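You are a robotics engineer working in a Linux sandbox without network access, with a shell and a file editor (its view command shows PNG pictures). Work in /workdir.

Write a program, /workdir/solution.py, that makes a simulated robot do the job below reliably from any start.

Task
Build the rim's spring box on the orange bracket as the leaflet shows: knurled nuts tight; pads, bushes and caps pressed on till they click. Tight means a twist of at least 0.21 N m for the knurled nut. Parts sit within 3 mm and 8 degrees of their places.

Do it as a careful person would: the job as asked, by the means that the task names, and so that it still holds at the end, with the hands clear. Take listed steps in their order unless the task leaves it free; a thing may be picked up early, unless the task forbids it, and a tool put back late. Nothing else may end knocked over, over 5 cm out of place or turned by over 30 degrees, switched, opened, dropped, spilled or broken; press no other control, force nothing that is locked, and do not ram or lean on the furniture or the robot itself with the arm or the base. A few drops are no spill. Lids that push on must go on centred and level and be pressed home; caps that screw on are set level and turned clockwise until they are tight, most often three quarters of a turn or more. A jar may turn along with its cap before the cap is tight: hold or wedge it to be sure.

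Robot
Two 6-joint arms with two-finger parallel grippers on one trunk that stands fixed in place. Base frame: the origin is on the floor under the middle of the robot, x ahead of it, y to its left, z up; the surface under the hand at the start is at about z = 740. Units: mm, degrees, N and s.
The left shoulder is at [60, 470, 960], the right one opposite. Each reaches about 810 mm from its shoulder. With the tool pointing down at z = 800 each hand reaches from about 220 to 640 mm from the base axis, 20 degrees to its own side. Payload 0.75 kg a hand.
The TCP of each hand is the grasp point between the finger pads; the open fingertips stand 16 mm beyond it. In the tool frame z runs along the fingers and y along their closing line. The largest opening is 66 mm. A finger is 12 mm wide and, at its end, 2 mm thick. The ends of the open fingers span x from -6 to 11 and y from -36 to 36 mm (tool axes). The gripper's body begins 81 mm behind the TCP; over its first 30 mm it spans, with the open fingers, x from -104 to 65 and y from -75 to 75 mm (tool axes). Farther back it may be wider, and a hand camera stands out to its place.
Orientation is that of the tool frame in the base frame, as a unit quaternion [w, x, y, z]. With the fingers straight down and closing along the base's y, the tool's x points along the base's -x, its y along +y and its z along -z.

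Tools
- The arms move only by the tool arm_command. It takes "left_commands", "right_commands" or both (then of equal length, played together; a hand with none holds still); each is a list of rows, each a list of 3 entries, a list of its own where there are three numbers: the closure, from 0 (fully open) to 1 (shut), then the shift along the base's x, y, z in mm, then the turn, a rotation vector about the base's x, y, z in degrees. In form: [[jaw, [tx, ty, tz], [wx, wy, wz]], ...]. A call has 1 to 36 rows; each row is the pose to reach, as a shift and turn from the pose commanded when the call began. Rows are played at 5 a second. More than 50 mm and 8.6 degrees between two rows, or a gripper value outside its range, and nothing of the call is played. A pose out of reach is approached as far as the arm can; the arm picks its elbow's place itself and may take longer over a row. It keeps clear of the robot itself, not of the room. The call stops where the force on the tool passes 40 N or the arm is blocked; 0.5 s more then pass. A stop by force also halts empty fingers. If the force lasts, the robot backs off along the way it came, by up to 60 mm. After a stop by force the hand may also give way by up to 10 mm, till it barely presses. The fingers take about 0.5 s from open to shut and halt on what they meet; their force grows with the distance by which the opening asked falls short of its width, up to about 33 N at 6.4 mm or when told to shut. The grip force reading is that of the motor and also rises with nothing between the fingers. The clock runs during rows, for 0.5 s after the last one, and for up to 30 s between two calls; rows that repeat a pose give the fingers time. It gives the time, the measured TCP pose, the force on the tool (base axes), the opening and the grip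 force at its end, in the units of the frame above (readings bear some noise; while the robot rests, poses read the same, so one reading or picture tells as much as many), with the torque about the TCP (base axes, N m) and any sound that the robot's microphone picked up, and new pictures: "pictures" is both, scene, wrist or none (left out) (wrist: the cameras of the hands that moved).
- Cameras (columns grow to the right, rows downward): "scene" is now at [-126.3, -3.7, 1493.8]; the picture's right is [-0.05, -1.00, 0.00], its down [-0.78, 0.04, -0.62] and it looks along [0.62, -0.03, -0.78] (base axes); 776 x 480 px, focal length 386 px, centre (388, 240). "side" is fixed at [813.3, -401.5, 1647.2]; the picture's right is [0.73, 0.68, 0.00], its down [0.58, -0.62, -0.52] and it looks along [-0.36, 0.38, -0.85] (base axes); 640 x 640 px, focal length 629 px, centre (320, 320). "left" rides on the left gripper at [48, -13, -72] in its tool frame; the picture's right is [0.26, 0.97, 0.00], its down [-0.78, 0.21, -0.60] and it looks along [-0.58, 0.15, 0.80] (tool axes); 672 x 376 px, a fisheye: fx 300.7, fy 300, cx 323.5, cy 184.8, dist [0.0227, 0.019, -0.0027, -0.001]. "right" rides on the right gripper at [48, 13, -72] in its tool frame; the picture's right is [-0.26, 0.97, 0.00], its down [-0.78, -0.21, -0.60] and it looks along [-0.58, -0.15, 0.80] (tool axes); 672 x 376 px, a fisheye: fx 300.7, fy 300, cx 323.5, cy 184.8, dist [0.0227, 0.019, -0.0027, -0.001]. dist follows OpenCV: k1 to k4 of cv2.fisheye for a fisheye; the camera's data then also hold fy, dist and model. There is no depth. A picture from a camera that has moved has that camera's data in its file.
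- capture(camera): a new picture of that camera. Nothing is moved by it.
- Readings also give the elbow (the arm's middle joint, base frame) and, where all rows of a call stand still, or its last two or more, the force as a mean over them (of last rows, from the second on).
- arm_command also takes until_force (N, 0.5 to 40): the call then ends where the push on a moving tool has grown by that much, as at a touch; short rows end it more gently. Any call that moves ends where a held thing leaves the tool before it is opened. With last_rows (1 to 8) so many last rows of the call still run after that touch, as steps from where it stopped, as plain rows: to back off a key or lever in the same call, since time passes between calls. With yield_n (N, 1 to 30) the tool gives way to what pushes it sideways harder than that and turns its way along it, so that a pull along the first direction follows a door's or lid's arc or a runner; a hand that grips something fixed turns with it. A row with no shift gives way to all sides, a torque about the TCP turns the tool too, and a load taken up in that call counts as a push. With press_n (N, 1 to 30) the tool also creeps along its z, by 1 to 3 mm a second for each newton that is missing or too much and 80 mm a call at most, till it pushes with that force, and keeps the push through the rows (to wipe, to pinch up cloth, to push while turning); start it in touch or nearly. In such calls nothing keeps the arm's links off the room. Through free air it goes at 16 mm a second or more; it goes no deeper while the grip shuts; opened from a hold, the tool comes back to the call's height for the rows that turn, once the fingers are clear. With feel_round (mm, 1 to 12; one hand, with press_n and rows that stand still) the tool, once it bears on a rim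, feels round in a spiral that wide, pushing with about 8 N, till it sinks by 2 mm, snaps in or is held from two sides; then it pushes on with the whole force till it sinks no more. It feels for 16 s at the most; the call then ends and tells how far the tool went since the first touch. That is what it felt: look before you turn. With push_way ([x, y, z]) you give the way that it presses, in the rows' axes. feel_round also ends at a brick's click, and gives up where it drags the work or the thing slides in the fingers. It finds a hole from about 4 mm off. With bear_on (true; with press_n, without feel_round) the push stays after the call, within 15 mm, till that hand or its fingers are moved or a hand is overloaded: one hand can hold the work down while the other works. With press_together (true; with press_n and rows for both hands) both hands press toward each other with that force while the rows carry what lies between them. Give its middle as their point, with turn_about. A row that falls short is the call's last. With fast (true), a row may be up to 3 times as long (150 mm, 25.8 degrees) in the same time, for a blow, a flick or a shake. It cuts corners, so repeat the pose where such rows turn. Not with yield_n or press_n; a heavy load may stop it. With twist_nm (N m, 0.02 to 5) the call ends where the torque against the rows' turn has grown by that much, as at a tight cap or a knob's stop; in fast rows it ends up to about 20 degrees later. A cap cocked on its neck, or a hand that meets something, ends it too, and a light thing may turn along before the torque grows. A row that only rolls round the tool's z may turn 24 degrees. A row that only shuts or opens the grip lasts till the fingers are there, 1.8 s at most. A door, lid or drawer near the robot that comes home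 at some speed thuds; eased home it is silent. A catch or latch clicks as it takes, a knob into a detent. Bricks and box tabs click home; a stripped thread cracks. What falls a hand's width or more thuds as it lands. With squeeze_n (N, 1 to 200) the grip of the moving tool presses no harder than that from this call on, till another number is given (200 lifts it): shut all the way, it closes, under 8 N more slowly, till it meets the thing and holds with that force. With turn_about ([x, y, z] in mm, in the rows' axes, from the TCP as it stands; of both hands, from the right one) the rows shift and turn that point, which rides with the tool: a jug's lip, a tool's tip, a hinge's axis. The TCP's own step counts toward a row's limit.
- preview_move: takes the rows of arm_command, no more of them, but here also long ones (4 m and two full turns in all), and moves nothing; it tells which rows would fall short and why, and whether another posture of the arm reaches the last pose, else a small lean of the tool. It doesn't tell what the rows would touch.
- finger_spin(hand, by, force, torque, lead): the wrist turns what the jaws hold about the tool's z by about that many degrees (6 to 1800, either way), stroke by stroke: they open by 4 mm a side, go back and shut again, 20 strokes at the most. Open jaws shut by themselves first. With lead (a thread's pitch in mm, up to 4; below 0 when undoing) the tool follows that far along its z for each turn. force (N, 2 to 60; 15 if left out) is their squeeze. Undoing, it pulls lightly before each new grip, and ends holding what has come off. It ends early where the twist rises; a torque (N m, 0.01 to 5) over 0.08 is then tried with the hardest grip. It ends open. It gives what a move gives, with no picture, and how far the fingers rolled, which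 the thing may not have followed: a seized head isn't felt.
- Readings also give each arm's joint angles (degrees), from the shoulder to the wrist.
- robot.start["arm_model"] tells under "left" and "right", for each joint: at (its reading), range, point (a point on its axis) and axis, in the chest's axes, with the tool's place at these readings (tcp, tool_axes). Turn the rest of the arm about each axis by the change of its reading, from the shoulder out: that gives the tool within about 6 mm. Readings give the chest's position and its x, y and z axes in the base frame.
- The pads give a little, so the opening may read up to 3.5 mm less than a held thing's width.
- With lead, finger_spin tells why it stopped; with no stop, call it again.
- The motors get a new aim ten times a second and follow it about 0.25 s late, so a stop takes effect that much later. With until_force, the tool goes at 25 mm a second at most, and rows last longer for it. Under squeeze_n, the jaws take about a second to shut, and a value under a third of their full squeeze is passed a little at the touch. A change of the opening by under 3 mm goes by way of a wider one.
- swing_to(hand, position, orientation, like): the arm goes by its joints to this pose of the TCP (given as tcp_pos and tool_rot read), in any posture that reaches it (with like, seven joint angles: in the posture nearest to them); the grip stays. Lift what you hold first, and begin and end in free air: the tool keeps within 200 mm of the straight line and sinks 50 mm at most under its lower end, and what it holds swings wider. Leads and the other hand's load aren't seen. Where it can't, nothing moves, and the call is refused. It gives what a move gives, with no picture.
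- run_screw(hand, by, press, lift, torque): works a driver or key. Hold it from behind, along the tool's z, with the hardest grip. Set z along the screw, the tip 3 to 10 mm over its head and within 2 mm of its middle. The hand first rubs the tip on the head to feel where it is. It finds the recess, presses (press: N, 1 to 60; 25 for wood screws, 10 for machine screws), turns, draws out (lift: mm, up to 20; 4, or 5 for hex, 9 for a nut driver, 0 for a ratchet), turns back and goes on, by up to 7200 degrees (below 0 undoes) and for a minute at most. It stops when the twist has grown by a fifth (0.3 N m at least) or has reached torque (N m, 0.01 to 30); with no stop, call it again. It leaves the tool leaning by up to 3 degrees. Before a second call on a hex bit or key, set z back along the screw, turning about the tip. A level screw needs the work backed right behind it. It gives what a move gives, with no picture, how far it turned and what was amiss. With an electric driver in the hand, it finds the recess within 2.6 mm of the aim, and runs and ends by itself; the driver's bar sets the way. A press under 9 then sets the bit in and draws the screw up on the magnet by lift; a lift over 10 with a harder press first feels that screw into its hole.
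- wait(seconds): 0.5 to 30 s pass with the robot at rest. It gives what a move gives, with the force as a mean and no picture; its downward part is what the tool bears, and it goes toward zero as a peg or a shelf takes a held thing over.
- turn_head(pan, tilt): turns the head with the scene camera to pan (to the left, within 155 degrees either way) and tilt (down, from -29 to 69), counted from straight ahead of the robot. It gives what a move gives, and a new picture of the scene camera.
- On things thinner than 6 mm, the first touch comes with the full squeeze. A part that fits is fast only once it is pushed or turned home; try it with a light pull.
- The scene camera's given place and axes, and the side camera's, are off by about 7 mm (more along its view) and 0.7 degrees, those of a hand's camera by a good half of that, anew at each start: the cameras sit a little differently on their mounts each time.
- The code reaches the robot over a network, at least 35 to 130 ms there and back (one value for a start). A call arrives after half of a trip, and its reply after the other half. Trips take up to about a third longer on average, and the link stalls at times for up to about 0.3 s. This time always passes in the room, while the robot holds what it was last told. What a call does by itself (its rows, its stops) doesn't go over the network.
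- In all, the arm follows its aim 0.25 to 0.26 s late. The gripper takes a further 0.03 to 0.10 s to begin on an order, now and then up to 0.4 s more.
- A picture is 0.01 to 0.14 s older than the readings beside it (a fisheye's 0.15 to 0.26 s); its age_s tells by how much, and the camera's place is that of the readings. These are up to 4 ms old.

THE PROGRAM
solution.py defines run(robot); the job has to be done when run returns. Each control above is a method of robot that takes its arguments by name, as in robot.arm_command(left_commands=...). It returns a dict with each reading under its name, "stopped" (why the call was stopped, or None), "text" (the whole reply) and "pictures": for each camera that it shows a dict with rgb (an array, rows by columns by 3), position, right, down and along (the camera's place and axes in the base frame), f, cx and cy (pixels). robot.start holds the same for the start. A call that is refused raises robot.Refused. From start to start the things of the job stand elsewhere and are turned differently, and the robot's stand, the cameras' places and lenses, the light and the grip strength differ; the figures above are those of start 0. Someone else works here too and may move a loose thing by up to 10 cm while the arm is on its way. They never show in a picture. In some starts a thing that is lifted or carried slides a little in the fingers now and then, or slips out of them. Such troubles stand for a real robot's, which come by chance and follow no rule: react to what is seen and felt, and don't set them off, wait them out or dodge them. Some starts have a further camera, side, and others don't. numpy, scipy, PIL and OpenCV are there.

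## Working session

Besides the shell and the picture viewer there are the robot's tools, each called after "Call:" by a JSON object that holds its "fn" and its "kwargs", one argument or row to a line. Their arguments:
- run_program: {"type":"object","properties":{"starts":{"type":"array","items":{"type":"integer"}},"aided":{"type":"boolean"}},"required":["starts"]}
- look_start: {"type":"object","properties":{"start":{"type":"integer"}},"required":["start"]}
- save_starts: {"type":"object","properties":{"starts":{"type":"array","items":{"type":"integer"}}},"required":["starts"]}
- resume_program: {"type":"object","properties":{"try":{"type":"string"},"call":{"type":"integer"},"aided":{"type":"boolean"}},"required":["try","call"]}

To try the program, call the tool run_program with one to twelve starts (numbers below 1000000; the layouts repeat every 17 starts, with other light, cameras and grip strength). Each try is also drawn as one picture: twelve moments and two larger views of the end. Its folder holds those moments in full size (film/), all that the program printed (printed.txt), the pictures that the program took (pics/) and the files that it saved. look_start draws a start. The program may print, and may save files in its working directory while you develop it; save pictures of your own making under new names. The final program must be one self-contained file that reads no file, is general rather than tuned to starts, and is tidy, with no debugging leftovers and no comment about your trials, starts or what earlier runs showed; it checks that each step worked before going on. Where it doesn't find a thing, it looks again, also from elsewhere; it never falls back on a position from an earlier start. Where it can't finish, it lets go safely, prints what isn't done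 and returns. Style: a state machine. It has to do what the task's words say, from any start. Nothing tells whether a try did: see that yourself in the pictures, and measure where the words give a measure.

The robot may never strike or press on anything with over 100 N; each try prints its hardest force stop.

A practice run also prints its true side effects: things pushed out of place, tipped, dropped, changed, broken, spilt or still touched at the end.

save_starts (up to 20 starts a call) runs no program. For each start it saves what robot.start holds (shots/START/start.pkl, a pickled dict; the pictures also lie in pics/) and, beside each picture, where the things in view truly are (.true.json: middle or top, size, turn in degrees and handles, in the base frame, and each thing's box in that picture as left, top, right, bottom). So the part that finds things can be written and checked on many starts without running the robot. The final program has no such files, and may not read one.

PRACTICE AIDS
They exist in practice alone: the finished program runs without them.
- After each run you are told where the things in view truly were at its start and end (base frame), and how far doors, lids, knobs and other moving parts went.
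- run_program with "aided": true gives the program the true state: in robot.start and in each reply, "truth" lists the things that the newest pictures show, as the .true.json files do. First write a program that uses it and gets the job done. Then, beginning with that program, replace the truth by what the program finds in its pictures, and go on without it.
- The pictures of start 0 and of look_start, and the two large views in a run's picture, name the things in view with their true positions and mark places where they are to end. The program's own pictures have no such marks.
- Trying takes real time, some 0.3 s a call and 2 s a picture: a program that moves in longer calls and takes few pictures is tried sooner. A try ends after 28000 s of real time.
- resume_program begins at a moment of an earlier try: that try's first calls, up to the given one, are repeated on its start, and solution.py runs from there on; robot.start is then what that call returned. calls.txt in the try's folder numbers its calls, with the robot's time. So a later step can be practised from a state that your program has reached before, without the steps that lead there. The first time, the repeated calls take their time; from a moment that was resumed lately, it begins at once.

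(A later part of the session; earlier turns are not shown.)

```bash
cd /workdir; W=170 ./L 045_start0 "CKPT 15" "settle|play|in hand|sight" | sed -n '1,110p'
```

```text
653 CKPT 15 call 653
653 ==== FETCH nut
653 hold nut tool [0. 0. 60.] 2.0
655 part [-0.1 -0.2 -0. -0. 0. 0.] share 0.95 cover 0.84 104 v326_part
657 part [0.2 -0. -0. -0. 0. 0.] share 0.9 cover 0.84 99 v328_part
661 gap 27.0 33.3
661 off [-0.3 -0.2 1.1]
662 off [-0.3 -0.6 1.1]
662 part [-0.2 0. -0.1 -0. 0.1 -0.] share 0.88 cover 0.64 90 v330_part
663 ==== FIT nut
663 place [0. -0.1 60.] 0.0
665 part [-0.9 -0.1 0.9 -0. 2. 0.] share 0.63 cover 0.59 65 v332_part
665 part [-3.3 -0.1 -1.5 0. -0.4 0.] share 0.41 cover 0.84 43 v333_part
665 part [-5.2 -0.1 -3.5 0. -0.1 0.] share 0.37 cover 0.9 38 v334_part
667 part [-0. -0.1 0. -0. 0. 0.] share 0.64 cover 0.58 67 v336_part
667 part [-3.4 -0.1 -0.1 0. -0. 0.] share 0.34 cover 0.86 37 v337_part
667 line up 0.3 8.6 [-0. -0.1 -0.2]
668 dip [1.1 -0.3 17.1] [-0.6, -2.3, 1.0]
669 push 5 4.3 [-0.1 -0.6 12.9] [0.1 1. -0.2] [1.9, 3.9, 4.3]
669 ==== FIX nut
670 feed 0.0 [0.7 -1.2 4.4] [-0.1 -0.4 0.2] [5.1, 9.2, -2.9]
672 ==== SECURE nut
675 roll -151 q [60.8 26.6 80.1 -0.3 73.6 -90.1] [0.08, -0.13, 0.0] [-1.6, -3.3, -0.9] 44.0
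676 roll 160 q [61. 26.4 82. -1.2 70.7 70.3] [-0.05, 0.04, 0.0] [3.3, 5.7, -1.4] 44.0
677 roll 20 q [61.1 26.4 82. -1.6 70.7 90.4] [0.11, 0.03, 0.02] [2.0, 4.4, -1.7] 44.0
677 true up [-1.3 -2.8] [-0.98, -0.62] [0.2 -0.7 0.8 -0.5 -1.3 0.3]
678 roll -1 q [61.1 26.3 82.1 -1.5 70.8 90.4] [0.15, -0.03, 0.0] [-0.1, 0.0, -2.8] 44.0
679 roll -160 q [61.3 26.3 82. -1.8 70.7 -69.6] [-0.01, -0.07, 0.01] [2.7, 2.5, -1.8] 44.0
680 roll -20 q [61.3 26.3 81.9 -1.7 70.8 -89.6] [-0.15, 0.0, -0.03] [3.4, 5.1, -0.2] 44.0
680 true up [-0.2 0.] [-0.02, 0.08] [0.2 -0.7 0.8 -0.6 -1.3 0.4]
681 roll 151 q [61.3 26.2 81.9 -2. 70.8 61.4] [0.01, 0.08, 0.01] [1.9, 1.8, -1.1] 44.0
684 roll -156 q [60.8 45.4 56.2 1. 79.5 -154.5] [0.08, -0.03, -0.01] [-2.9, -6.5, 0.0] 44.0
687 nut gap 27.0 [21.5 27.3 89.8]
690 roll 160 q [60.3 46.1 59.8 1.1 73.2 4.9] [-0.08, -0.17, 0.0] [5.1, 7.9, 1.1] 27.0
691 roll 110 q [60. 46.1 59.9 1. 74.7 114.8] [0.11, -0.09, 0.09] [-2.5, -7.0, 4.9] 27.0
695 roll -160 q [60.1 46. 59.7 0.7 74.6 -44.8] [-0.11, 0.1, -0.01] [3.4, 6.5, 0.3] 43.8
696 roll -110 q [60. 46.1 59.5 1. 75.1 -154.6] [-0.01, 0.06, -0.04] [-0.2, -0.7, -1.2] 43.8
698 nut gap 26.8 [22.5 27.9 89.6]
702 roll 160 q [59.9 46.1 59.4 2.4 74.8 5.2] [0.27, -0.1, 0.05] [0.6, 2.3, 3.4] 26.8
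703 roll 110 q [59.9 46. 59.8 2.2 74.8 115.1] [0.27, -0.27, -0.01] [-0.5, -1.4, 0.3] 26.8
707 roll -160 q [59.9 46. 59.8 1.9 74.7 -44.5] [-0.09, -0.03, 0.03] [3.6, 5.4, -1.0] 43.5
708 roll -110 q [59.9 45.9 59.5 2. 75.1 -154.4] [0.11, -0.05, -0.04] [-3.5, -4.7, -0.2] 43.5
712 nut gap 27.0 [22.4 27.5 86.8]
713 roll 160 q [60.6 44.3 63.5 0.6 70.2 6.2] [0.09, -0.34, 0.0] [1.8, 2.9, -0.4] 26.7
714 roll 109 q [60.4 44.4 63.5 0.5 70.9 115.] [-0.23, 0.09, 0.05] [3.7, 3.5, 7.8] 26.7
717 roll -160 q [60.7 44.3 64. 0.8 70.7 -44.4] [0.08, -0.02, 0.02] [-3.2, -5.1, 0.3] 43.8
718 roll -110 q [60.7 44.3 64. 0.9 70.6 -154.4] [-0.04, -0.02, -0.01] [-0.5, -0.7, 0.4] 43.8
721 nut gap 26.7 [22.3 28. 90.7]
722 roll 160 q [60.3 44.4 62.4 1.3 72.2 5.] [0.02, 0.0, 0.06] [2.1, 3.7, -1.2] 26.7
723 roll 110 q [60.2 44.4 62.4 1.3 72.7 114.8] [0.12, -0.22, 0.05] [-0.3, -0.9, 0.1] 26.7
726 roll -160 q [60.4 44.4 62.6 1.5 72.4 -44.3] [-0.08, 0.09, -0.04] [2.9, 6.7, -0.8] 43.4
727 roll -110 q [60.4 44.3 62.7 1.6 72.6 -154.6] [0.14, -0.08, -0.02] [-1.6, -4.3, 0.1] 43.4
728 nut gap 26.7 [22.6 28.3 89.7]
729 roll 160 q [60.3 44.3 62.7 1.3 72.1 4.7] [0.13, -0.16, 0.07] [0.0, -0.7, 0.1] 26.7
730 roll 110 q [60.3 44.3 62.9 1.1 72.7 115.2] [0.2, -0.21, 0.05] [-4.7, -8.1, -0.9] 26.7
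733 roll -160 q [60.3 44.2 63. 1.3 72.2 -44.3] [-0.13, 0.04, 0.03] [2.4, 3.3, -0.4] 43.6
734 roll -110 q [60.3 44.3 62.8 1.7 72.5 -154.7] [-0.01, 0.02, -0.02] [-1.1, -0.5, 0.3] 43.6
738 nut gap 26.6 [22.6 28.1 91.]
739 roll 160 q [60.2 44.2 62.5 1.6 72.9 5.3] [-0.01, 0.04, 0.06] [4.6, 5.6, -0.2] 26.6
740 roll 110 q [60.1 44.3 62.5 1.6 73.4 114.8] [0.23, -0.22, 0.04] [-1.4, -2.4, 0.0] 26.6
743 roll -160 q [60.3 44.3 62.2 1.8 73.4 -44.3] [-0.17, 0.06, 0.01] [2.5, 3.8, -0.3] 43.6
744 roll -110 q [60.3 44.2 62.1 1.8 73.7 -154.4] [0.11, -0.08, -0.03] [-1.0, -3.2, -0.3] 43.6
746 nut gap 26.7 [23. 28.1 88.4]
747 roll 160 q [60.3 43.5 64.5 1.3 70.5 5.6] [-0.16, 0.09, 0.04] [3.0, 5.0, 7.2] 26.7
748 roll 109 q [60.3 43.5 64.6 1.3 70.9 115.] [0.22, -0.29, 0.01] [-2.7, -5.8, -1.6] 26.7
751 roll -160 q [60.6 43.7 64.8 1.3 70.8 -44.1] [-0.09, 0.07, -0.01] [0.4, 0.4, 0.9] 43.9
752 roll -110 q [60.6 43.6 64.9 1.5 70.8 -154.4] [-0.04, -0.01, 0.0] [-2.1, -3.0, 0.8] 43.9
755 nut gap 26.7 [22.9 27.8 87.3]
756 roll 160 q [60.3 43.8 64.2 1.4 71.2 5.3] [0.03, -0.16, 0.05] [2.3, 4.8, -0.3] 26.7
757 roll 110 q [60.3 43.9 64.1 1.4 71.9 114.8] [0.25, -0.13, 0.05] [-3.3, -7.9, -3.5] 26.7
760 roll -160 q [60.5 43.8 64.2 1.6 71.6 -44.4] [0.12, -0.01, -0.04] [-0.6, -0.7, -1.5] 43.8
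761 roll -110 q [60.5 43.8 63.8 1.6 71.7 -154.6] [-0.17, 0.04, -0.01] [3.7, 6.5, -0.3] 43.8
763 nut gap 26.4 [22.7 27.4 90.1]
764 SAID stopped in row 6 (right hand): the torque grew by the amount asked; the commanded pose is now the measured one
764 roll 160 q [60.4 43.8 63.6 1.8 72.6 -106.4] [0.17, -0.11, -0.14] [-2.8, -4.5, 0.4] 26.3
765 roll 4 q [60.4 43.9 63.5 1.6 72.7 -105.] [0.24, -0.06, 0.26] [-1.6, -4.6, -0.1] 26.3
766 roll 2 q [60.4 43.8 63.6 1.7 72.5 -103.1] [0.14, 0.0, 0.27] [0.8, 1.9, 0.3] 26.3
767 roll 2 q [60.4 43.9 63.5 1.6 72.6 -101.3] [0.18, -0.05, 0.26] [1.1, 0.4, 0.7] 26.3
768 roll 2 q [60.4 43.8 63.6 1.6 72.5 -99.1] [0.14, 0.02, 0.28] [0.7, 1.7, 0.4] 26.3
769 roll 2 q [60.5 43.9 63.4 1.6 72.7 -97.6] [0.09, 0.02, 0.34] [0.7, 0.0, -0.4] 26.3
770 roll 2 q [60.5 43.8 63.6 1.6 72.5 -95.6] [0.2, -0.03, 0.31] [-2.1, -3.9, 0.5] 26.3
771 roll 2 q [60.5 43.9 63.4 1.6 72.6 -93.4] [0.1, 0.03, 0.31] [0.8, 1.1, -0.7] 26.4
772 roll 2 q [60.5 43.9 63.5 1.6 72.6 -91.4] [0.0, 0.02, 0.29] [0.1, -1.6, -0.3] 26.7
773 roll 2 q [60.6 43.9 63.5 1.6 72.5 -89.2] [0.05, 0.02, 0.24] [0.6, 1.1, 0.0] 26.8
774 roll 2 q [60.6 43.9 63.5 1.6 72.5 -86.7] [-0.02, 0.08, 0.26] [-0.3, 0.1, -0.1] 26.8
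775 roll 2 q [60.6 43.9 63.4 1.6 72.6 -84.9] [-0.11, 0.08, 0.27] [2.0, 4.2, 0.5] 26.8
776 roll 2 q [60.6 43.9 63.4 1.7 72.6 -82.8] [-0.06, 0.06, 0.23] [1.1, 3.2, -0.3] 26.7
777 roll 2 q [60.6 43.9 63.4 1.6 72.5 -80.4] [-0.08, 0.08, 0.15] [2.5, 3.5, -0.2] 26.6
778 roll 4 q [60.5 43.8 63.6 1.9 72.3 -76.] [-0.05, 0.05, 0.13] [2.0, 3.2, -0.2] 26.4
779 roll 4 q [60.5 43.9 63.4 1.9 72.4 -72.5] [-0.11, 0.09, 0.16] [2.0, 4.5, 0.4] 26.3
780 roll 4 q [60.5 43.9 63.4 2. 72.4 -69.6] [-0.08, 0.12, 0.29] [1.2, 3.2, -0.5] 26.3
781 roll 2 q [60.5 43.8 63.5 2. 72.2 -67.8] [-0.1, 0.01, 0.17] [4.3, 7.0, 3.7] 26.3
782 roll 4 q [60.5 43.8 63.5 2.1 72.1 -64.5] [-0.13, -0.08, 0.46] [4.7, 8.1, 0.7] 26.4
782 TORQUE [0.0, 0.27, 0.27, 0.26, 0.28, 0.34, 0.31, 0.31, 0.29, 0.24, 0.26, 0.27, 0.23, 0.15, 0.13, 0.16, 0.29, 0.17, 0.46] TRUE [322.0,1.0,829.0]
783 ==== CHECK nut
785 part [0.3 -0.4 -0.3 -0. 0.1 -0.] share 0.98 cover 1.0 79 v348_part
785 INSPECT nut [0.3 -0.4 -0.3 -0. 0.1 -0.] 0.98 1.0 TRUE [322.0,1.0,829.0]
785 ==== NEXT nut
785 CKPT 16 call 785
785 ==== FETCH nut
785 hold nut tool [0. 0. 24.] 1.0
787 part [-0.1 0.3 -0. -0. 0. 0.] share 0.92 cover 0.81 101 v350_part
789 part [-0. 0.1 -0. -0. 0. 0.] share 0.91 cover 0.8 100 v352_part
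792 gap 26.6 32.9
792 off [-0.9 -1.2 -1.]
793 off [-0.9 -1.1 -0.9]
793 part [-0.4 0.1 0.3 -0. 0.1 -0.] share 0.73 cover 0.67 73 v354_part
794 ==== FIT nut
794 place [0.1 -0.1 54.] 0.0
796 part [0.1 -0. -0.3 -0. -0.8 0.] share 0.67 cover 0.65 67 v356_part
```

```bash
cd /workdir; W=150 ./L 045_start4 "#80[0-9]" "settle|play|in hand|sight|part \[" | sed -n '1,40p' | cut -c1-130;  W=150 ./L 045_start4 "#94[0-9]" "settle|play|in hand|sight|part \[" | sed -n '1,60p' | cut -c1-130; grep -h "nut gap" -A0 runs/045_start*/log.txt | wc -l; for s in 0 4 5 7 9 12 15 16; do echo $s $(grep -E "\] gap " runs/045_start$s/log.txt | tail -3 | awk '{print $NF}' | tr '\n' ' '); done
```

```text
800 roll 160 q [60.3 49.7 53.3 -1. 76.4 5.5] [-0.1, 0.21, 0.0] [5.2, 9.3, 5.5] 26.5
801 roll 109 q [60.3 49.4 53.8 -1.1 76.2 114.] [0.28, -0.24, 0.13] [-0.5, -1.7, -0.4] 26.5
804 roll -160 q [60.4 49.5 54.2 -1. 76.2 -44.8] [0.16, -0.02, -0.03] [-0.2, 0.4, -0.1] 44.6
805 roll -110 q [60.4 49.6 53.5 -0.9 77.2 -155.] [0.16, -0.03, 0.0] [-4.8, -9.0, 0.1] 44.6
811 nut gap 26.4 [23.3 27.9 86.7]
812 SAID stopped in row 3 (right hand): the torque grew by the amount asked; the commanded pose is now the measured one
812 roll 160 q [60.5 49.5 53.2 -1.4 76.9 -139.7] [0.12, -0.08, -0.25] [-3.7, -6.1, -3.7] 26.5
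813 roll 4 q [60.5 49.6 53.1 -1.5 76.9 -138.4] [-0.17, 0.16, 0.15] [3.1, 5.5, 4.8] 26.4
814 roll 4 q [60.5 49.5 53.3 -1.5 76.7 -135.1] [-0.13, 0.02, 0.24] [0.8, -0.8, -0.7] 26.5
815 roll 2 q [60.5 49.5 53.2 -1.5 76.8 -133.3] [-0.06, -0.01, 0.3] [1.1, -0.5, -0.2] 26.5
816 roll 2 q [60.5 49.6 53.1 -1.6 76.8 -131.5] [0.23, -0.06, 0.35] [-3.0, -7.2, -4.1] 26.5
817 roll 2 q [60.5 49.7 52.9 -1.6 77. -129.3] [-0.14, 0.0, 0.27] [-0.5, 0.4, -0.5] 26.9
818 roll 2 q [60.5 49.7 52.9 -1.5 76.9 -127.3] [-0.21, 0.04, 0.27] [3.2, 2.6, 0.8] 27.0
819 roll 2 q [60.4 49.6 53.1 -1.6 76.6 -125.1] [-0.18, 0.04, 0.21] [5.9, 10.2, 3.5] 26.7
820 roll 2 q [60.5 49.5 53.1 -1.7 76.6 -122.8] [0.21, -0.05, 0.18] [-3.0, -4.7, -3.1] 26.7
821 roll 4 q [60.3 49.8 52.7 -1.5 77. -118.6] [-0.19, 0.07, 0.17] [4.6, 5.0, 5.2] 26.7
822 roll 4 q [60.2 49.6 53. -1.5 76.9 -114.2] [0.24, -0.2, 0.13] [-1.6, -4.0, -5.0] 26.5
823 roll 4 q [60.1 49.8 52.6 -1.5 77.1 -110.4] [-0.14, 0.09, 0.07] [5.5, 5.5, 2.2] 26.0
824 roll 4 q [60. 49.6 52.9 -1.6 76.8 -106.4] [-0.13, 0.11, 0.14] [6.6, 8.5, 4.1] 26.0
825 roll 4 q [59.8 49.6 53. -1.3 76.8 -101.9] [0.13, -0.19, -0.01] [-0.2, -2.8, -1.0] 25.7
826 roll 4 q [59.8 49.7 52.9 -1.4 77. -99.9] [-0.23, -0.13, 0.31] [3.9, 2.3, -0.3] 25.5
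827 roll 2 q [59.8 49.6 52.9 -1.6 76.9 -95.8] [0.0, 0.04, 0.09] [2.8, 0.9, 5.5] 25.0
828 roll 4 q [59.6 49.6 53. -1.4 77. -92.] [-0.23, 0.17, 0.07] [4.8, 3.0, 3.7] 23.7
829 roll 4 q [59.6 49.5 53.2 -1.5 76.9 -88.2] [0.1, 0.01, 0.1] [2.6, -0.9, 3.7] 23.5
830 roll 4 q [59.5 49.6 53. -1.5 77.3 -85.3] [0.13, -0.24, 0.27] [-1.7, -10.0, -4.4] 22.5
831 roll 2 q [59.5 49.5 53.2 -1.4 77.1 -83.9] [-0.23, 0.13, 0.33] [5.1, 3.4, 5.5] 22.5
832 roll 2 q [59.4 49.6 53. -1.5 77.5 -80.1] [-0.08, 0.02, 0.05] [1.8, -2.7, 4.5] 21.4
833 roll 4 q [59.3 49.6 53.1 -1.4 77.6 -76.5] [0.0, -0.04, 0.12] [1.0, -3.1, 4.3] 20.5
834 roll 4 q [59.2 49.4 53.4 -1.4 77.5 -72.4] [-0.27, 0.11, 0.12] [3.6, 0.3, 7.7] 19.2
835 roll 4 q [59.2 49.4 53.5 -1.4 77.5 -69.1] [-0.23, -0.02, 0.25] [0.4, -4.1, 5.9] 18.7
836 roll 2 q [59.2 49.4 53.5 -1.4 77.5 -67.7] [-0.21, 0.05, 0.36] [1.0, -4.6, 5.6] 18.2
836 TORQUE [0.0, 0.16, 0.24, 0.3, 0.34, 0.27, 0.28, 0.22, 0.17, 0.18, 0.12, 0.07, 0.14, -0.01, 0.31, 0.09, 0.08, 0.1, 0.26, 0.34, 
837 ==== CHECK nut
839 INSPECT nut [0.4 -0.8 -1. 0.3 0.2 -0.] 1.0 1.0 TRUE [341.0,13.0,829.0]
839 ==== NEXT nut
839 CKPT 16 call 839
839 ==== FETCH nut
839 hold nut tool [0. 0. -6.] 1.0
845 gap 27.0 21.5
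845 off [-1.3 0.5 -0.5]
940 nut gap 26.4 [22.4 -28.3 89.6]
941 roll 160 q [57.5 35.1 79.5 -1.2 64.3 2.9] [-0.13, 0.01, 0.02] [3.8, 6.1, 0.2] 26.4
942 roll 110 q [57.4 35.1 79.5 -1.3 64.9 112.6] [0.01, -0.19, 0.06] [1.2, 0.3, 0.1] 26.4
945 roll -160 q [57.6 35.1 79.5 -1. 64.9 -46.6] [0.03, -0.01, 0.03] [-0.9, -0.2, -0.2] 44.5
946 roll -110 q [57.6 35. 79.6 -1.2 65. -156.6] [-0.11, 0.06, -0.01] [0.5, 2.5, -1.0] 44.5
947 nut gap 26.4 [23.4 -28.3 89.6]
948 SAID stopped in row 6 (right hand): the torque grew by the amount asked; the commanded pose is now the measured one
948 roll 160 q [57.5 35. 79.6 -1. 64.8 -110.] [0.03, -0.09, -0.15] [-1.0, -1.4, 0.1] 26.4
949 roll 4 q [57.5 35.1 79.4 -1.1 65. -108.5] [0.15, -0.07, 0.18] [-1.8, -3.7, -1.0] 26.3
950 roll 4 q [57.5 35.1 79.4 -1. 65. -105.1] [0.2, -0.11, 0.25] [-1.6, -3.4, -0.7] 26.4
951 roll 2 q [57.5 35. 79.5 -1.1 64.8 -103.1] [-0.22, 0.08, 0.26] [2.7, 3.4, 1.7] 26.4
952 roll 2 q [57.5 35.1 79.4 -1.1 64.9 -101.2] [0.22, -0.07, 0.29] [-0.8, -1.7, 0.1] 26.4
953 roll 2 q [57.4 35.1 79.4 -1.1 64.9 -99.2] [-0.27, 0.13, 0.24] [2.7, 2.9, 3.9] 26.4
954 roll 2 q [57.5 35.1 79.4 -1.3 64.8 -97.] [0.16, -0.05, 0.2] [-1.3, -1.6, -0.4] 26.5
955 roll 4 q [57.2 35.1 79.4 -0.9 64.9 -93.1] [-0.02, -0.06, 0.21] [2.4, 1.3, 0.3] 26.9
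956 roll 2 q [57.2 35. 79.5 -1. 64.7 -90.4] [0.18, -0.08, 0.16] [1.2, -2.5, -0.1] 26.9
957 roll 4 q [57.1 35.1 79.5 -1.1 64.9 -85.9] [-0.1, 0.04, 0.06] [2.0, 1.7, 3.7] 26.4
958 roll 4 q [56.9 35. 79.5 -1.1 64.9 -82.1] [0.02, 0.03, 0.08] [2.5, 0.4, 4.0] 26.0
959 roll 4 q [56.9 35. 79.6 -1.1 64.9 -78.5] [0.04, 0.03, 0.17] [0.0, -2.5, 3.4] 26.0
960 roll 4 q [56.8 35. 79.6 -1.3 65. -74.7] [0.06, -0.04, 0.18] [0.4, -3.3, 3.3] 26.0
961 roll 4 q [56.5 34.9 79.8 -0.6 65. -70.2] [-0.08, -0.04, 0.02] [-0.7, -4.8, 5.6] 25.1
962 roll 4 q [56.4 35. 79.8 -0.7 65.3 -65.9] [-0.26, 0.26, -0.01] [1.5, -2.2, 6.8] 24.0
963 roll 4 q [56.5 35. 79.8 -0.9 65.3 -62.] [-0.16, 0.15, 0.03] [-0.2, -3.4, 6.2] 23.6
964 roll 4 q [56.4 35. 79.8 -0.8 65.5 -58.7] [-0.03, -0.1, 0.12] [-2.4, -8.4, 4.0] 22.8
965 SAID stopped in row 2 (right hand): the held thing left the tool; the commanded pose is now the measured one
965 roll 4 q [55.8 34.8 80.2 -0.8 65. -54.1] [0.09, -0.11, -0.01] [-2.3, -2.0, -2.0] 0.0
966 roll 4 q [55.7 34.8 80.1 -0.7 64.9 -50.5] [0.01, 0.03, 0.0] [0.3, 0.6, -0.7] 0.0
967 roll 4 q [55.7 34.8 80.1 -0.5 65. -46.5] [-0.16, 0.04, 0.05] [0.5, 2.5, 0.8] 0.0
968 roll 4 q [55.6 34.8 80.2 -0.6 64.9 -42.4] [-0.09, 0.08, -0.02] [-0.9, 0.4, 0.1] 0.0
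969 roll 4 q [55.6 34.8 80.2 -0.6 64.9 -38.5] [0.04, 0.04, 0.0] [0.4, -0.6, -0.6] 0.0
970 roll 4 q [55.6 34.8 80.2 -0.4 65. -34.6] [-0.05, -0.06, 0.06] [-0.3, 0.0, -0.1] 0.0
970 TORQUE [0.0, 0.18, 0.25, 0.26, 0.29, 0.25, 0.2, 0.21, 0.16, 0.06, 0.08, 0.17, 0.18, 0.02, -0.01, 0.03, 0.12, -0.01, -0.0, 0.05
974 roll -147 q [55.4 27.4 80.8 -0.2 72.4 -91.3] [-0.03, 0.07, -0.01] [1.2, 1.2, -2.1] 44.2
975 roll 160 q [55.2 27.2 81.2 0.5 71.3 67.1] [-0.13, 0.09, 0.02] [5.7, 7.2, -1.6] 44.2
976 roll 20 q [55.2 27. 81.5 0.4 70.9 87.5] [0.14, -0.07, -0.02] [2.0, 3.5, -2.3] 44.2
976 true up [0.6 -1.5] [-0.53, 0.29] [0.2 -0.7 -1. -0.6 -0.3 2.4]
977 roll 0 q [55.2 27. 81.4 0.4 71.1 87.8] [0.11, -0.12, 0.01] [1.1, 0.8, -2.1] 44.2
978 roll -160 q [55.3 26.9 81.4 -0. 70.9 -71.6] [0.09, -0.08, -0.02] [1.4, 1.7, -1.5] 44.2
979 roll -20 q [55.3 26.9 81.3 0.1 71. -91.6] [-0.14, 0.06, -0.01] [3.3, 5.5, 0.0] 44.2
979 true up [-0.3 -0.1] [0.05, 0.12] [0.3 -0.7 -1. -0.7 -0.4 2.5]
980 roll 147 q [55.4 26.9 81.6 0.2 70.8 55.4] [0.12, -0.09, 0.0] [0.6, 1.9, -1.3] 44.2
983 roll -160 q [57.9 33.1 78. -2. 68.7 -156.7] [-0.11, 0.06, -0.02] [-1.0, -1.7, 0.6] 44.2
985 nut gap 26.6 [21.8 -27.7 88.]
987 SAID stopped in row 11 (right hand): the held thing left the tool; the commanded pose is now the measured one
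987 roll 160 q [59.7 35.7 79.5 -0.7 64.3 -74.8] [0.14, -0.11, 0.03] [-1.0, -2.1, 0.3] 0.0
988 roll 4 q [59.7 35.7 79.5 -0.8 64.3 -70.9] [0.03, -0.01, 0.01] [-0.6, -0.6, 0.0] 0.0
989 roll 4 q [59.7 35.6 79.6 -0.8 64.2 -67.] [0.16, -0.08, 0.02] [-0.7, -0.1, -1.3] 0.0
990 roll 4 q [59.7 35.7 79.5 -0.7 64.3 -63.1] [-0.13, 0.03, -0.01] [0.2, 1.1, 0.5] 0.0
991 roll 4 q [59.7 35.7 79.4 -0.6 64.3 -59.2] [0.1, -0.09, 0.04] [-1.8, -1.6, -0.9] 0.0
992 roll 4 q [59.8 35.7 79.4 -0.6 64.3 -55.] [0.04, -0.01, 0.02] [-0.1, 0.0, -0.6] 0.0
993 roll 4 q [59.7 35.7 79.5 -0.6 64.2 -51.2] [0.1, -0.04, 0.03] [-0.2, 1.3, -0.1] 0.0
994 roll 4 q [59.7 35.6 79.7 -0.5 64.2 -47.2] [0.14, -0.05, -0.02] [0.4, 0.8, -1.2] 0.0
995 roll 4 q [59.7 35.6 79.8 -0.4 64.3 -43.2] [-0.14, 0.0, 0.05] [-0.4, 1.0, 0.4] 0.0
996 roll 4 q [59.5 35.6 79.7 -0.1 64.3 -39.6] [-0.16, 0.07, 0.05] [0.0, -1.3, 0.7] 0.0
997 roll 4 q [59.5 35.6 79.8 -0.2 63.9 -35.4] [-0.03, -0.08, 0.04] [0.6, 2.6, 0.2] 0.0
998 roll 4 q [59.5 35.6 79.8 -0.2 63.9 -31.4] [0.14, -0.07, 0.02] [-0.2, -0.7, -0.5] 0.0
999 roll 4 q [59.5 35.6 79.8 -0.3 63.9 -27.3] [0.11, -0.06, 0.01] [-0.6, -0.6, 0.0] 0.0
1000 roll 4 q [59.5 35.6 79.8 -0.2 63.9 -23.4] [0.11, -0.08, 0.02] [0.6, -0.6, -0.3] 0.0
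1001 roll 4 q [59.5 35.6 79.8 -0.2 63.9 -19.2] [0.14, -0.11, -0.01] [0.6, -0.5, -1.1] 0.0
1002 roll 4 q [59.5 35.6 79.8 -0.2 63.9 -15.1] [0.1, -0.06, -0.01] [2.0, 1.3, -0.1] 0.0
351
0 32.9 33.1 33.0
4 3.9 3.9 3.9
5 29.8 30.0 29.9
7 33.1 32.8 33.4
9 32.7 33.3 33.1
12 33.1 32.7 33.2
15 32.7 33.8 33.0
16 3.8 26.6 27.0
```

```bash
cd /workdir; W=190 ./L 045_start13 "CKPT 2 " "part \[" | sed -n '1,64p'
```

```text
285 CKPT 2 call 285
285 ==== SURVEY pad
286 play 19 cmd [16.5 -16. 99.1 16.3 92.2 13.] q [22.9 -11. 115.8 3. 79.6 15.3] sag [-5.9 -7.7 -10.3 16.1 14.5 -9.5] 371 [1.6, -0.9, -1.8]
288 survey bracket [279. 163.8] -8.2 0.52 0.77
288 survey rocker [685.8 246.] 2.6 0.96 0.84
288 survey right tray [545.4 -246.9] -3.5 0.67 0.93
288 survey left tray [513. 321.8] 22.5 0.71 0.88
288 survey rack [725.1 -279.8] -2.7 0.78 0.84
288 ==== NEXT pad
288 CKPT 2 call 288
288 ==== BRING pad
289 play 9 cmd [16.1 -11.1 96.1 12.9 89.6 16.] q [21.6 -6.3 112.6 -0. 77.9 19.2] sag [-6.3 -4.7 -13.3 13.1 12.4 -6.5] 384 [-3.6, 0.9, -0.9]
289 drag left [0. 0. 0.]
290 play 19 cmd [53.3 -3.5 112.7 11.9 64.1 40.1] q [56.9 11.6 117.9 4.5 58.4 43.4] sag [-5.4 -5.7 -16. 13.2 11.9 -3.5] 362 [-0.8, 3.3, 1.7]
291 sight bracket [0.4 -0.8 0.9 -1.1 0.9 -0.1] share 0.88 361 v114_bracket
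292 play 5 cmd [50.8 0.3 115.5 10.6 52.5 34.8] q [54.5 16.4 117.6 0.6 47.9 42.3] sag [-3.6 -8.7 -13. 10.2 8.9 -3.3] 363 [0.2, -0.1, 2.6]
293 sight bracket [-0.2 0.9 -0.7 0.6 -0.2 0.] share 0.86 285 v115_bracket
294 play 14 cmd [51.3 5.6 119.6 9.7 42.2 32.9] q [55.3 24. 118.3 -3. 38.5 44.8] sag [-3.6 -11.7 -10. 10.1 5.9 -6.3] 360 [0.9, -0.5, 2.8]
294 settle [33.3 -40.6 -12.2] 52.6 -12.2 tilt 3.6
295 play 18 cmd [50.8 2.6 122.6 12.4 40.3 30.1] q [55.9 19.8 122.2 -0.4 35.2 42.6] sag [-4. -14.7 -7. 12.9 4. -9.3] 343 [-4.8, -0.7, 17.6]
295 settle [23. -43.3 1.3] 49.0 1.3 tilt 5.2
296 play 16 cmd [50.1 0.5 124.7 12.5 41.3 28.] q [56. 18. 124.2 -0.9 35.2 41.5] sag [-4.7 -16.8 -4.9 13. 5. -11.4] 335 [-5.2, -2.9, 21.1]
296 settle [18.1 -34.7 5.7] 39.1 5.7 tilt 4.7
296 TROUBLE the left hand has come down on something
296 ==== RECOVER pad
296 CKPT trouble296 call 296
298 play 3 cmd [50.5 0.1 121.4 12.5 41.1 28.6] q [55.2 18.1 123.3 -1.7 35.8 41.9] sag [-5.5 -17.9 -2.8 13.5 5.9 -12.9] 339 [0.6, -1.8, -4.0]
299 play 3 cmd [19.6 1.4 99.9 -0.1 78.5 19.5] q [19.9 2.1 99.8 -0.9 78.9 19.8] sag [-0.2 -0.7 0.1 0.9 -0.4 -0.3] 434 [-1.3, -0.4, -0.4]
300 play 3 cmd [50.5 0.1 121.4 12.5 41.1 28.6] q [55.5 17.8 123.1 -1.7 35.5 41.9] sag [-5.5 -17.9 -2.8 13.5 5.9 -12.9] 339 [-0.2, -3.0, -3.7]
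301 play 8 cmd [50.5 -7. 118.4 12.2 49. 28.6] q [55.2 8.3 123.4 -1.1 42.5 40.1] sag [-5.5 -17.9 -2.8 13.5 5.9 -12.9] 338 [1.4, -3.5, -3.1]
301 ==== SURVEY pad
302 play 19 cmd [16.9 -21.3 104.9 13.4 83.9 10.9] q [23.7 -17.4 122.7 -0.8 70.7 17.2] sag [-5.5 -14.9 -4.5 13.2 6.2 -11.4] 341 [-3.5, 0.7, -1.1]
304 survey bracket [292.5 163.1] -5.2 0.58 0.79
304 survey rocker [685.8 246.] 2.6 0.96 0.84
304 survey right tray [545.4 -246.9] -3.5 0.66 0.92
304 survey left tray [512.9 321.7] 22.5 0.71 0.87
304 survey rack [725.1 -279.8] -2.7 0.78 0.81
304 ==== NEXT pad
304 CKPT 2 call 304
304 ==== BRING pad
305 play 10 cmd [15.7 -18.3 101.9 14.2 86.9 14.1] q [21.6 -14.4 119.3 0.8 74.5 17.7] sag [-6.7 -11.9 -7.5 14. 9.2 -8.4] 356 [-3.5, 1.5, -1.1]
305 drag left [0. 0. 0.]
306 play 19 cmd [50.6 -5.3 116. 12.9 65.2 38.5] q [54.4 10.5 121.2 5.2 57.9 41.5] sag [-5.9 -8.9 -10.5 13.2 12.2 -5.4] 348 [-0.2, 1.1, 2.1]
307 sight bracket [-0.5 -2. 1.2 -0.9 0.4 0.] share 0.88 358 v118_bracket
308 play 5 cmd [49.1 0.1 119.1 11.1 53.5 36.3] q [52.8 17.9 120.3 2. 48. 42.9] sag [-3.9 -11.9 -7.5 10.2 9.2 -3.2] 351 [-0.1, -0.6, 1.7]
309 sight bracket [-0.9 0.3 -0.8 0.4 -0.1 0.] share 0.89 307 v119_bracket
310 play 8 cmd [49.8 1.4 123.3 9.7 43.3 34.] q [53.7 20.5 122.9 -2.3 38. 44.7] sag [-3.7 -14.9 -4.5 9.3 6.2 -6.2] 340 [0.8, -0.5, 2.3]
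310 settle [16.8 -13.7 -5.5] 21.7 -5.5 tilt 2.6
311 play 12 cmd [49.4 0.3 126.3 13. 42.6 31.] q [53.7 19. 126.4 1.1 37.4 40.8] sag [-3.9 -17.9 -1.5 12.2 5.5 -9.2] 325 [-9.6, 13.3, 27.0]
311 settle [-1.4 -2.1 -6.8] 2.6 -6.8 tilt 1.1
312 play 10 cmd [49.2 -0.9 126.8 12.7 42.6 30.6] q [53.9 18.5 127.4 0.2 35.9 42.] sag [-4.1 -19.1 -0.9 11.9 5.5 -9.6] 320 [-3.4, 3.6, 6.5]
312 settle [-1.6 -1. -7.2] 1.9 -7.2 tilt 0.9
313 play 10 cmd [48.9 -1.7 126.7 13. 43.6 29.4] q [53.7 17.5 127.7 0.4 36.3 40.7] sag [-4.4 -20. -1. 12.2 6.5 -10.8] 319 [-1.8, 2.0, 1.4]
313 settle [-0.9 -0.3 -2.5] 1.0 -2.5 tilt 0.4
314 play 9 cmd [48.7 -1.8 126.4 13.1 44.3 29.1] q [53.5 17.5 127.4 1. 37.2 40.] sag [-4.6 -20.1 -1.3 12.3 7.2 -11.] 320 [-1.5, 2.9, 1.9]
314 settle [-1.7 0.6 -1.6] 1.8 -1.6 tilt 0.3
315 play 3 cmd [48.7 -1.8 126.4 13.1 44.3 29.1] q [53.4 17.5 127.4 1.1 37.1 39.7] sag [-4.6 -20.3 -1.5 12. 7.3 -10.8] 320 [-1.3, 1.9, 2.2]
315 gap 4.1
316 sight bracket [0.7 0.5 -0.5 0.3 -0.3 -0.1] share 0.91 184 v120_bracket
317 play 11 cmd [54.4 4.6 113.4 13.7 50.2 37.1] q [57.2 21.6 115.3 4.5 46.6 43.8] sag [-4.6 -20.3 -1.5 12. 7.3 -10.8] 373 [-2.8, 6.2, -7.3]
318 sight bracket [2.6 5.9 -0. -0.1 1.3 4.4] share 0.69 141 v121_bracket
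318 lag [291.2 101.8] [-1.1 -11.7 -15.2 0. 0. -4.4] sag [0.9 1.2 0. -1.5 -1.5 1.5]
319 play 12 cmd [59.5 11.5 98.7 11.7 57.7 41.2] q [61.8 26. 101.9 3.8 55.8 46.4] sag [-3.8 -19.1 -1.4 10.5 5.8 -9.3] 426 [-2.4, 6.6, -8.4]
320 sight bracket [2.6 12.1 -10.6 6.9 7.2 7.8] share 0.78 169 v122_bracket
```

```bash
cd /workdir; W=190 ./L 045_start2 "CKPT 4 " "part \[" | sed -n '1,50p'
```

```text
162 CKPT 4 call 162
162 ==== SURVEY rocker
163 play 20 cmd [37.6 6.7 100.8 6.1 71.7 -32.8] q [37.2 7.7 100.2 7.3 72.6 -34.] sag [0.3 -1.8 1.8 -0.1 -2.7 -0.2] 432 [4.3, -3.7, 1.4]
164 play 13 cmd [22.7 -10. 112.2 -0.3 75. 22.3] q [22.6 -9.9 111.9 0.2 75.1 21.9] sag [0.3 -1.8 1.8 -0.1 -2.7 -0.2] 387 [3.4, -1.7, -0.5]
166 survey bracket [295.6 47.7] 0.5 0.61 0.88
166 survey rocker [665.8 244.] 31.3 0.93 0.91
166 survey right tray [462.5 -249.9] 1.1 0.65 0.91
166 survey left tray [470.3 271.1] 4.9 0.8 0.8
166 survey rack [700.8 -210.4] 11.4 0.67 0.83
166 ==== NEXT rocker
166 CKPT 4 call 166
166 ==== BRING rocker
166 drag left [0. 0. 0.]
167 play 20 cmd [64.1 19. 105. 1.5 59.5 68.9] q [64.1 18.2 105. 0.7 59.6 69.3] sag [0.1 0.8 -0.2 -0.2 -0.3 0.3] 414 [1.1, -1.9, 2.0]
168 sight bracket [0.7 1.3 -1.4 -0. -0. -0.3] share 0.9 381 v080_bracket
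169 play 5 cmd [60.9 24.5 105.4 2.3 52.8 65.] q [61.1 23.3 105.8 1.4 53.1 66.] sag [-0.1 -0.1 -0.5 0.6 0.1 -0.3] 411 [0.0, -1.4, 2.7]
170 sight bracket [-0.5 0.5 -0.2 0. -0.1 0.1] share 0.88 300 v081_bracket
171 play 10 cmd [61.2 29.7 106.2 2.4 46.7 64.6] q [61.3 28.7 106.7 1.7 46.9 65.5] sag [-0.1 0.3 -0.9 0.7 0. -0.9] 408 [0.7, 0.7, 1.9]
171 settle [-1.3 0.5 -2.1] 1.4 -2.1 tilt 0.3
172 play 9 cmd [61. 29.4 106.1 2.3 46.8 64.7] q [61.2 28. 107. 1.4 46.6 65.4] sag [-0.2 0. -1. 0.5 0.1 -0.8] 406 [0.7, -1.2, 1.5]
172 settle [0.4 0.8 1.2] 0.9 1.2 tilt 0.4
173 play 3 cmd [61. 29.4 106.1 2.3 46.8 64.7] q [61.3 28. 107.2 1.3 46.2 65.3] sag [-0.1 0.3 -1.3 0.6 0.3 -0.7] 405 [0.1, -0.9, 5.5]
173 gap 3.3
174 sight bracket [0.6 1. 0.3 -0. -0.1 -0.] share 0.94 193 v082_bracket
175 play 7 cmd [62.1 33.4 97.4 1.7 50.7 65.5] q [62. 32.4 98.9 1.1 50.8 66.3] sag [-0.1 0.3 -1.3 0.6 0.3 -0.7] 437 [-5.2, 11.0, 8.8]
176 sight bracket [0. -0.2 0.5 0. 0. -0.1] share 0.94 193 v083_bracket
176 lag [304.2 36.3] [-1.8 -2. -0.1 0. 0. -0.2] sag [0.1 -0.1 0.2 0.1 -0.4 -0.1]
177 play 8 cmd [63.1 37.8 89. 2.2 54.5 66.1] q [62.7 36.2 91.5 1.2 54.2 67.4] sag [-0. 0.2 -1.1 0.7 -0. -0.8] 463 [-3.3, 11.6, 8.3]
178 sight bracket [0.1 -0.1 0.5 -0.1 -0.1 -0.] share 0.94 194 v084_bracket
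178 lag [312.4 6.] [-1.4 -6.4 0.1 0. 0. -1.] sag [0.3 0.1 -0.3 0.1 -0.3 -0.4]
179 play 4 cmd [63.3 38. 88.5 2.2 54.5 65.6] q [62.8 37. 90. 1.4 54.8 67.4] sag [0.1 0.4 -1.6 0.7 0. -1.1] 468 [-5.3, 12.5, 5.7]
180 sight bracket [0.2 0.2 0.3 0.1 0.1 0.1] share 0.94 193 v085_bracket
180 lag [312.4 6.] [-2.8 -1.2 0. 0. 0. -1.1] sag [0.4 -0. 0. 0. -0.6 -0.7]
181 play 3 cmd [62.6 37.3 88.7 2. 55.2 66.7] q [62.8 37. 89.9 1.4 54.8 67.4] sag [-0.1 0.3 -1.3 0.6 0.3 -0.7] 468 [0.2, -0.6, 1.4]
182 play 3 cmd [62.6 37.3 88.7 2. 55.2 66.7] q [63.2 37. 90. 1.4 54.3 67.3] sag [-0.1 0.3 -1.3 0.6 0.3 -0.7] 468 [-1.1, -0.8, -2.9]
183 play 7 cmd [62.6 33. 87.4 1.7 59. 66.8] q [63.1 36.6 88.7 1.2 58.7 67.] sag [-0.1 0.3 -1.3 0.6 0.3 -0.7] 473 [3.2, -6.8, -19.7]
183 ==== SURVEY rocker
184 SAID stopped in row 6 (left hand): the force on the tool passed its limit at 40 N (the readings are from after the stop); the commanded pose is now the measured one
184 play 21 cmd [22.2 -10.9 108.6 0.6 77.8 22.] q [63.1 36.5 86.6 0.9 64.9 67.3] sag [-0.1 -2.6 -0.8 0.8 0. -0.3] 479 [-1.5, 2.0, -4.8]
184 TROUBLE the left arm was stopped in row 6 (left hand): the force on the tool passed its limit at 40 N (the readings are from after the stop); the commanded pose is now the measured one
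184 ==== RECOVER rocker
184 CKPT trouble184 call 184
186 play 3 cmd [62.9 33.9 85.8 1.6 64.9 67.] q [63.1 36.6 86.6 0.9 64.9 67.3] sag [-0.1 -2.6 -0.8 0.8 0. -0.3] 480 [-1.2, 1.2, -2.5]
187 play 3 cmd [19.6 1.2 97.6 0. 80.1 19.] q [18.9 0.7 97.6 0.8 80.8 18.7] sag [0.6 0.7 0.1 -0.8 -0.5 0.3] 442 [-3.2, -1.5, -0.6]
188 play 3 cmd [62.9 33.9 85.8 1.6 64.9 67.] q [63.2 36.6 86.8 1. 64.3 66.8] sag [-0.1 -2.6 -0.8 0.8 0. -0.3] 479 [0.3, -0.2, -3.9]
189 play 8 cmd [62.9 29.1 84. 1.5 70.1 66.7] q [63.1 36.1 86.3 0.8 68.6 66.3] sag [-0.1 -2.6 -0.8 0.8 0. -0.3] 480 [7.0, -14.6, -20.7]
189 ==== SURVEY rocker
190 SAID stopped in row 6 (left hand): the arm was blocked (hand on something outside); the commanded pose is now the measured one
190 play 22 cmd [22.2 -13.9 107.5 1.2 79. 22.6] q [63.1 36. 85.3 0.8 73. 66.6] sag [-0.1 -5.6 -1.8 0.9 1.3 0.2] 484 [-1.2, 2.1, -3.9]
190 TROUBLE the left arm was stopped in row 6 (left hand): the arm was blocked (hand on something outside); the commanded pose is now the measured one
```

```bash
cd /workdir; ls runs/045_start2 | grep -E "trouble|v08" | head -20; ls runs/045_start2/film; W=190 ./L 045_start13 "CKPT 1 " "part \[" | grep -n "" | sed -n '1,200p' | grep -B22 -A3 -m1 TROUBLE
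```

```text
ck_trouble184.pkl
ck_trouble190.pkl
ck_trouble196.pkl
ck_trouble202.pkl
ck_trouble208.pkl
ck_trouble213.pkl
ck_trouble218.pkl
ck_trouble234.pkl
ck_trouble260.pkl
v080_bracket.pkl
v081_bracket.pkl
v082_bracket.pkl
v083_bracket.pkl
v084_bracket.pkl
v085_bracket.pkl
v086_trouble_left.pkl
v087_trouble_left.pkl
v088_trouble_left.pkl
v089_trouble_left.pkl
v090_trouble_left.pkl
00_0s.png
01_31s.png
02_57s.png
03_82s.png
04_106s.png
05_153s.png
06_195s.png
07_279s.png
08_316s.png
09_403s.png
10_450s.png
11_468s.png
85:194 play 10 cmd [64.3 32. 100.3 0.8 50.4 65.6] q [64.7 31.2 101.5 -0.4 49.6 66.8] sag [-0.3 -0.2 -1. 1. 0.7 -0.9] 427 [-0.5, -1.5, 2.5]
86:194 settle [-2.2 3.1 -2.1] 3.8 -2.1 tilt 0.5
87:195 play 9 cmd [63.9 32.1 99.6 1.6 50.7 65.] q [64.5 31.4 100.5 0.2 50.1 66.7] sag [-0.5 -0.1 -1.7 1.4 1. -1.3] 431 [1.3, 0.1, 1.8]
88:195 settle [-0.3 -1.4 0.4] 1.4 0.4 tilt 0.3
89:196 play 3 cmd [63.9 32.1 99.6 1.6 50.7 65.] q [64.4 31.5 100.6 0.3 50.2 66.1] sag [-0.6 -0.2 -1.5 1.3 0.8 -1.5] 431 [-2.4, 3.7, 7.5]
90:196 gap 3.1
91:197 sight bracket [0.7 -0.3 -0. -0.1 -0.1 0.4] share 0.9 181 v080_bracket
92:198 play 4 cmd [64.4 32.4 98.2 2. 51.5 67.6] q [64.8 31.9 99.8 0.1 50.7 68.] sag [-0.6 -0.2 -1.5 1.3 0.8 -1.5] 434 [-2.6, 8.0, 2.6]
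93:199 sight bracket [-0.3 -0.3 0.2 -0. -0.2 -0.3] share 0.91 185 v081_bracket
94:199 lag [289.4 37.6] [-0.5 1.4 0.2 0. 0. 1.4] sag [0. -0.1 0.2 0.2 -0.2 0.5]
95:200 play 4 cmd [63.7 30.2 99.8 1.9 50.6 62.9] q [64.6 31.4 100.7 0.4 49.7 66.7] sag [-0.5 -0.3 -1.3 1.5 0.7 -1.] 430 [1.8, -8.0, -4.4]
96:201 sight bracket [-0.3 0.2 -0.5 -0. 0. -0.1] share 0.91 183 v082_bracket
97:201 lag [288.6 36.7] [-0.3 -0.6 0.1 0. 0. -2.7] sag [-0.1 -0.1 0.1 0.1 0. -0.8]
98:202 play 4 cmd [63.6 32.2 98.6 1.4 51.3 61.4] q [64.4 31.6 100.5 0.2 50.2 65.6] sag [-0.7 -0.3 -1.4 1.4 0.9 -2.4] 431 [-3.9, 7.1, 0.1]
99:203 sight bracket [-0.2 0. -0.2 0. -0. -0.1] share 0.91 183 v083_bracket
100:203 lag [288.6 36.7] [-1.5 -0.8 -0. 0. 0. -1.7] sag [-0.1 -0.1 0.1 0.1 0.1 -1.7]
101:204 play 3 cmd [63.8 31.4 99. 1.5 51. 64.1] q [64.4 31.6 100.4 0.3 50.2 65.5] sag [-0.6 -0.2 -1.5 1.3 0.8 -1.5] 431 [-2.1, 1.2, -1.9]
102:205 play 3 cmd [63.8 31.4 99. 1.5 51. 64.1] q [64.1 31.5 100.5 0.4 50.7 66.3] sag [-0.6 -0.2 -1.5 1.3 0.8 -1.5] 431 [-1.0, 1.6, -0.6]
103:206 play 7 cmd [63.8 26.8 97.8 1.5 56.2 65.] q [64.3 30.5 99.7 0.1 55.2 66.2] sag [-0.6 -0.2 -1.5 1.3 0.8 -1.5] 434 [4.0, -6.0, -20.7]
104:206 ==== SURVEY bush
105:207 SAID stopped in row 6 (left hand): the force on the tool passed its limit at 40 N (the readings are from after the stop); the commanded pose is now the measured one
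106:207 play 21 cmd [21.8 -11. 108. 1.8 78.4 21.] q [64.3 30.3 97.7 -0.1 61.2 66.] sag [-0.6 -2.8 -1.4 1.6 0.7 -1.4] 441 [-1.9, 2.1, -4.5]
107:207 TROUBLE the left arm was stopped in row 6 (left hand): the force on the tool passed its limit at 40 N (the readings are from after the stop); the commanded pose is now the measured one
108:207 ==== RECOVER bush
109:207 CKPT trouble207 call 207
110:209 play 3 cmd [63.7 27.6 96.3 1.5 61.9 64.6] q [64.3 30.4 97.7 -0.1 61.2 66.1] sag [-0.6 -2.8 -1.4 1.6 0.7 -1.4] 441 [-1.5, 1.5, -3.0]
```

View /workdir/runs/045_start2/film.png

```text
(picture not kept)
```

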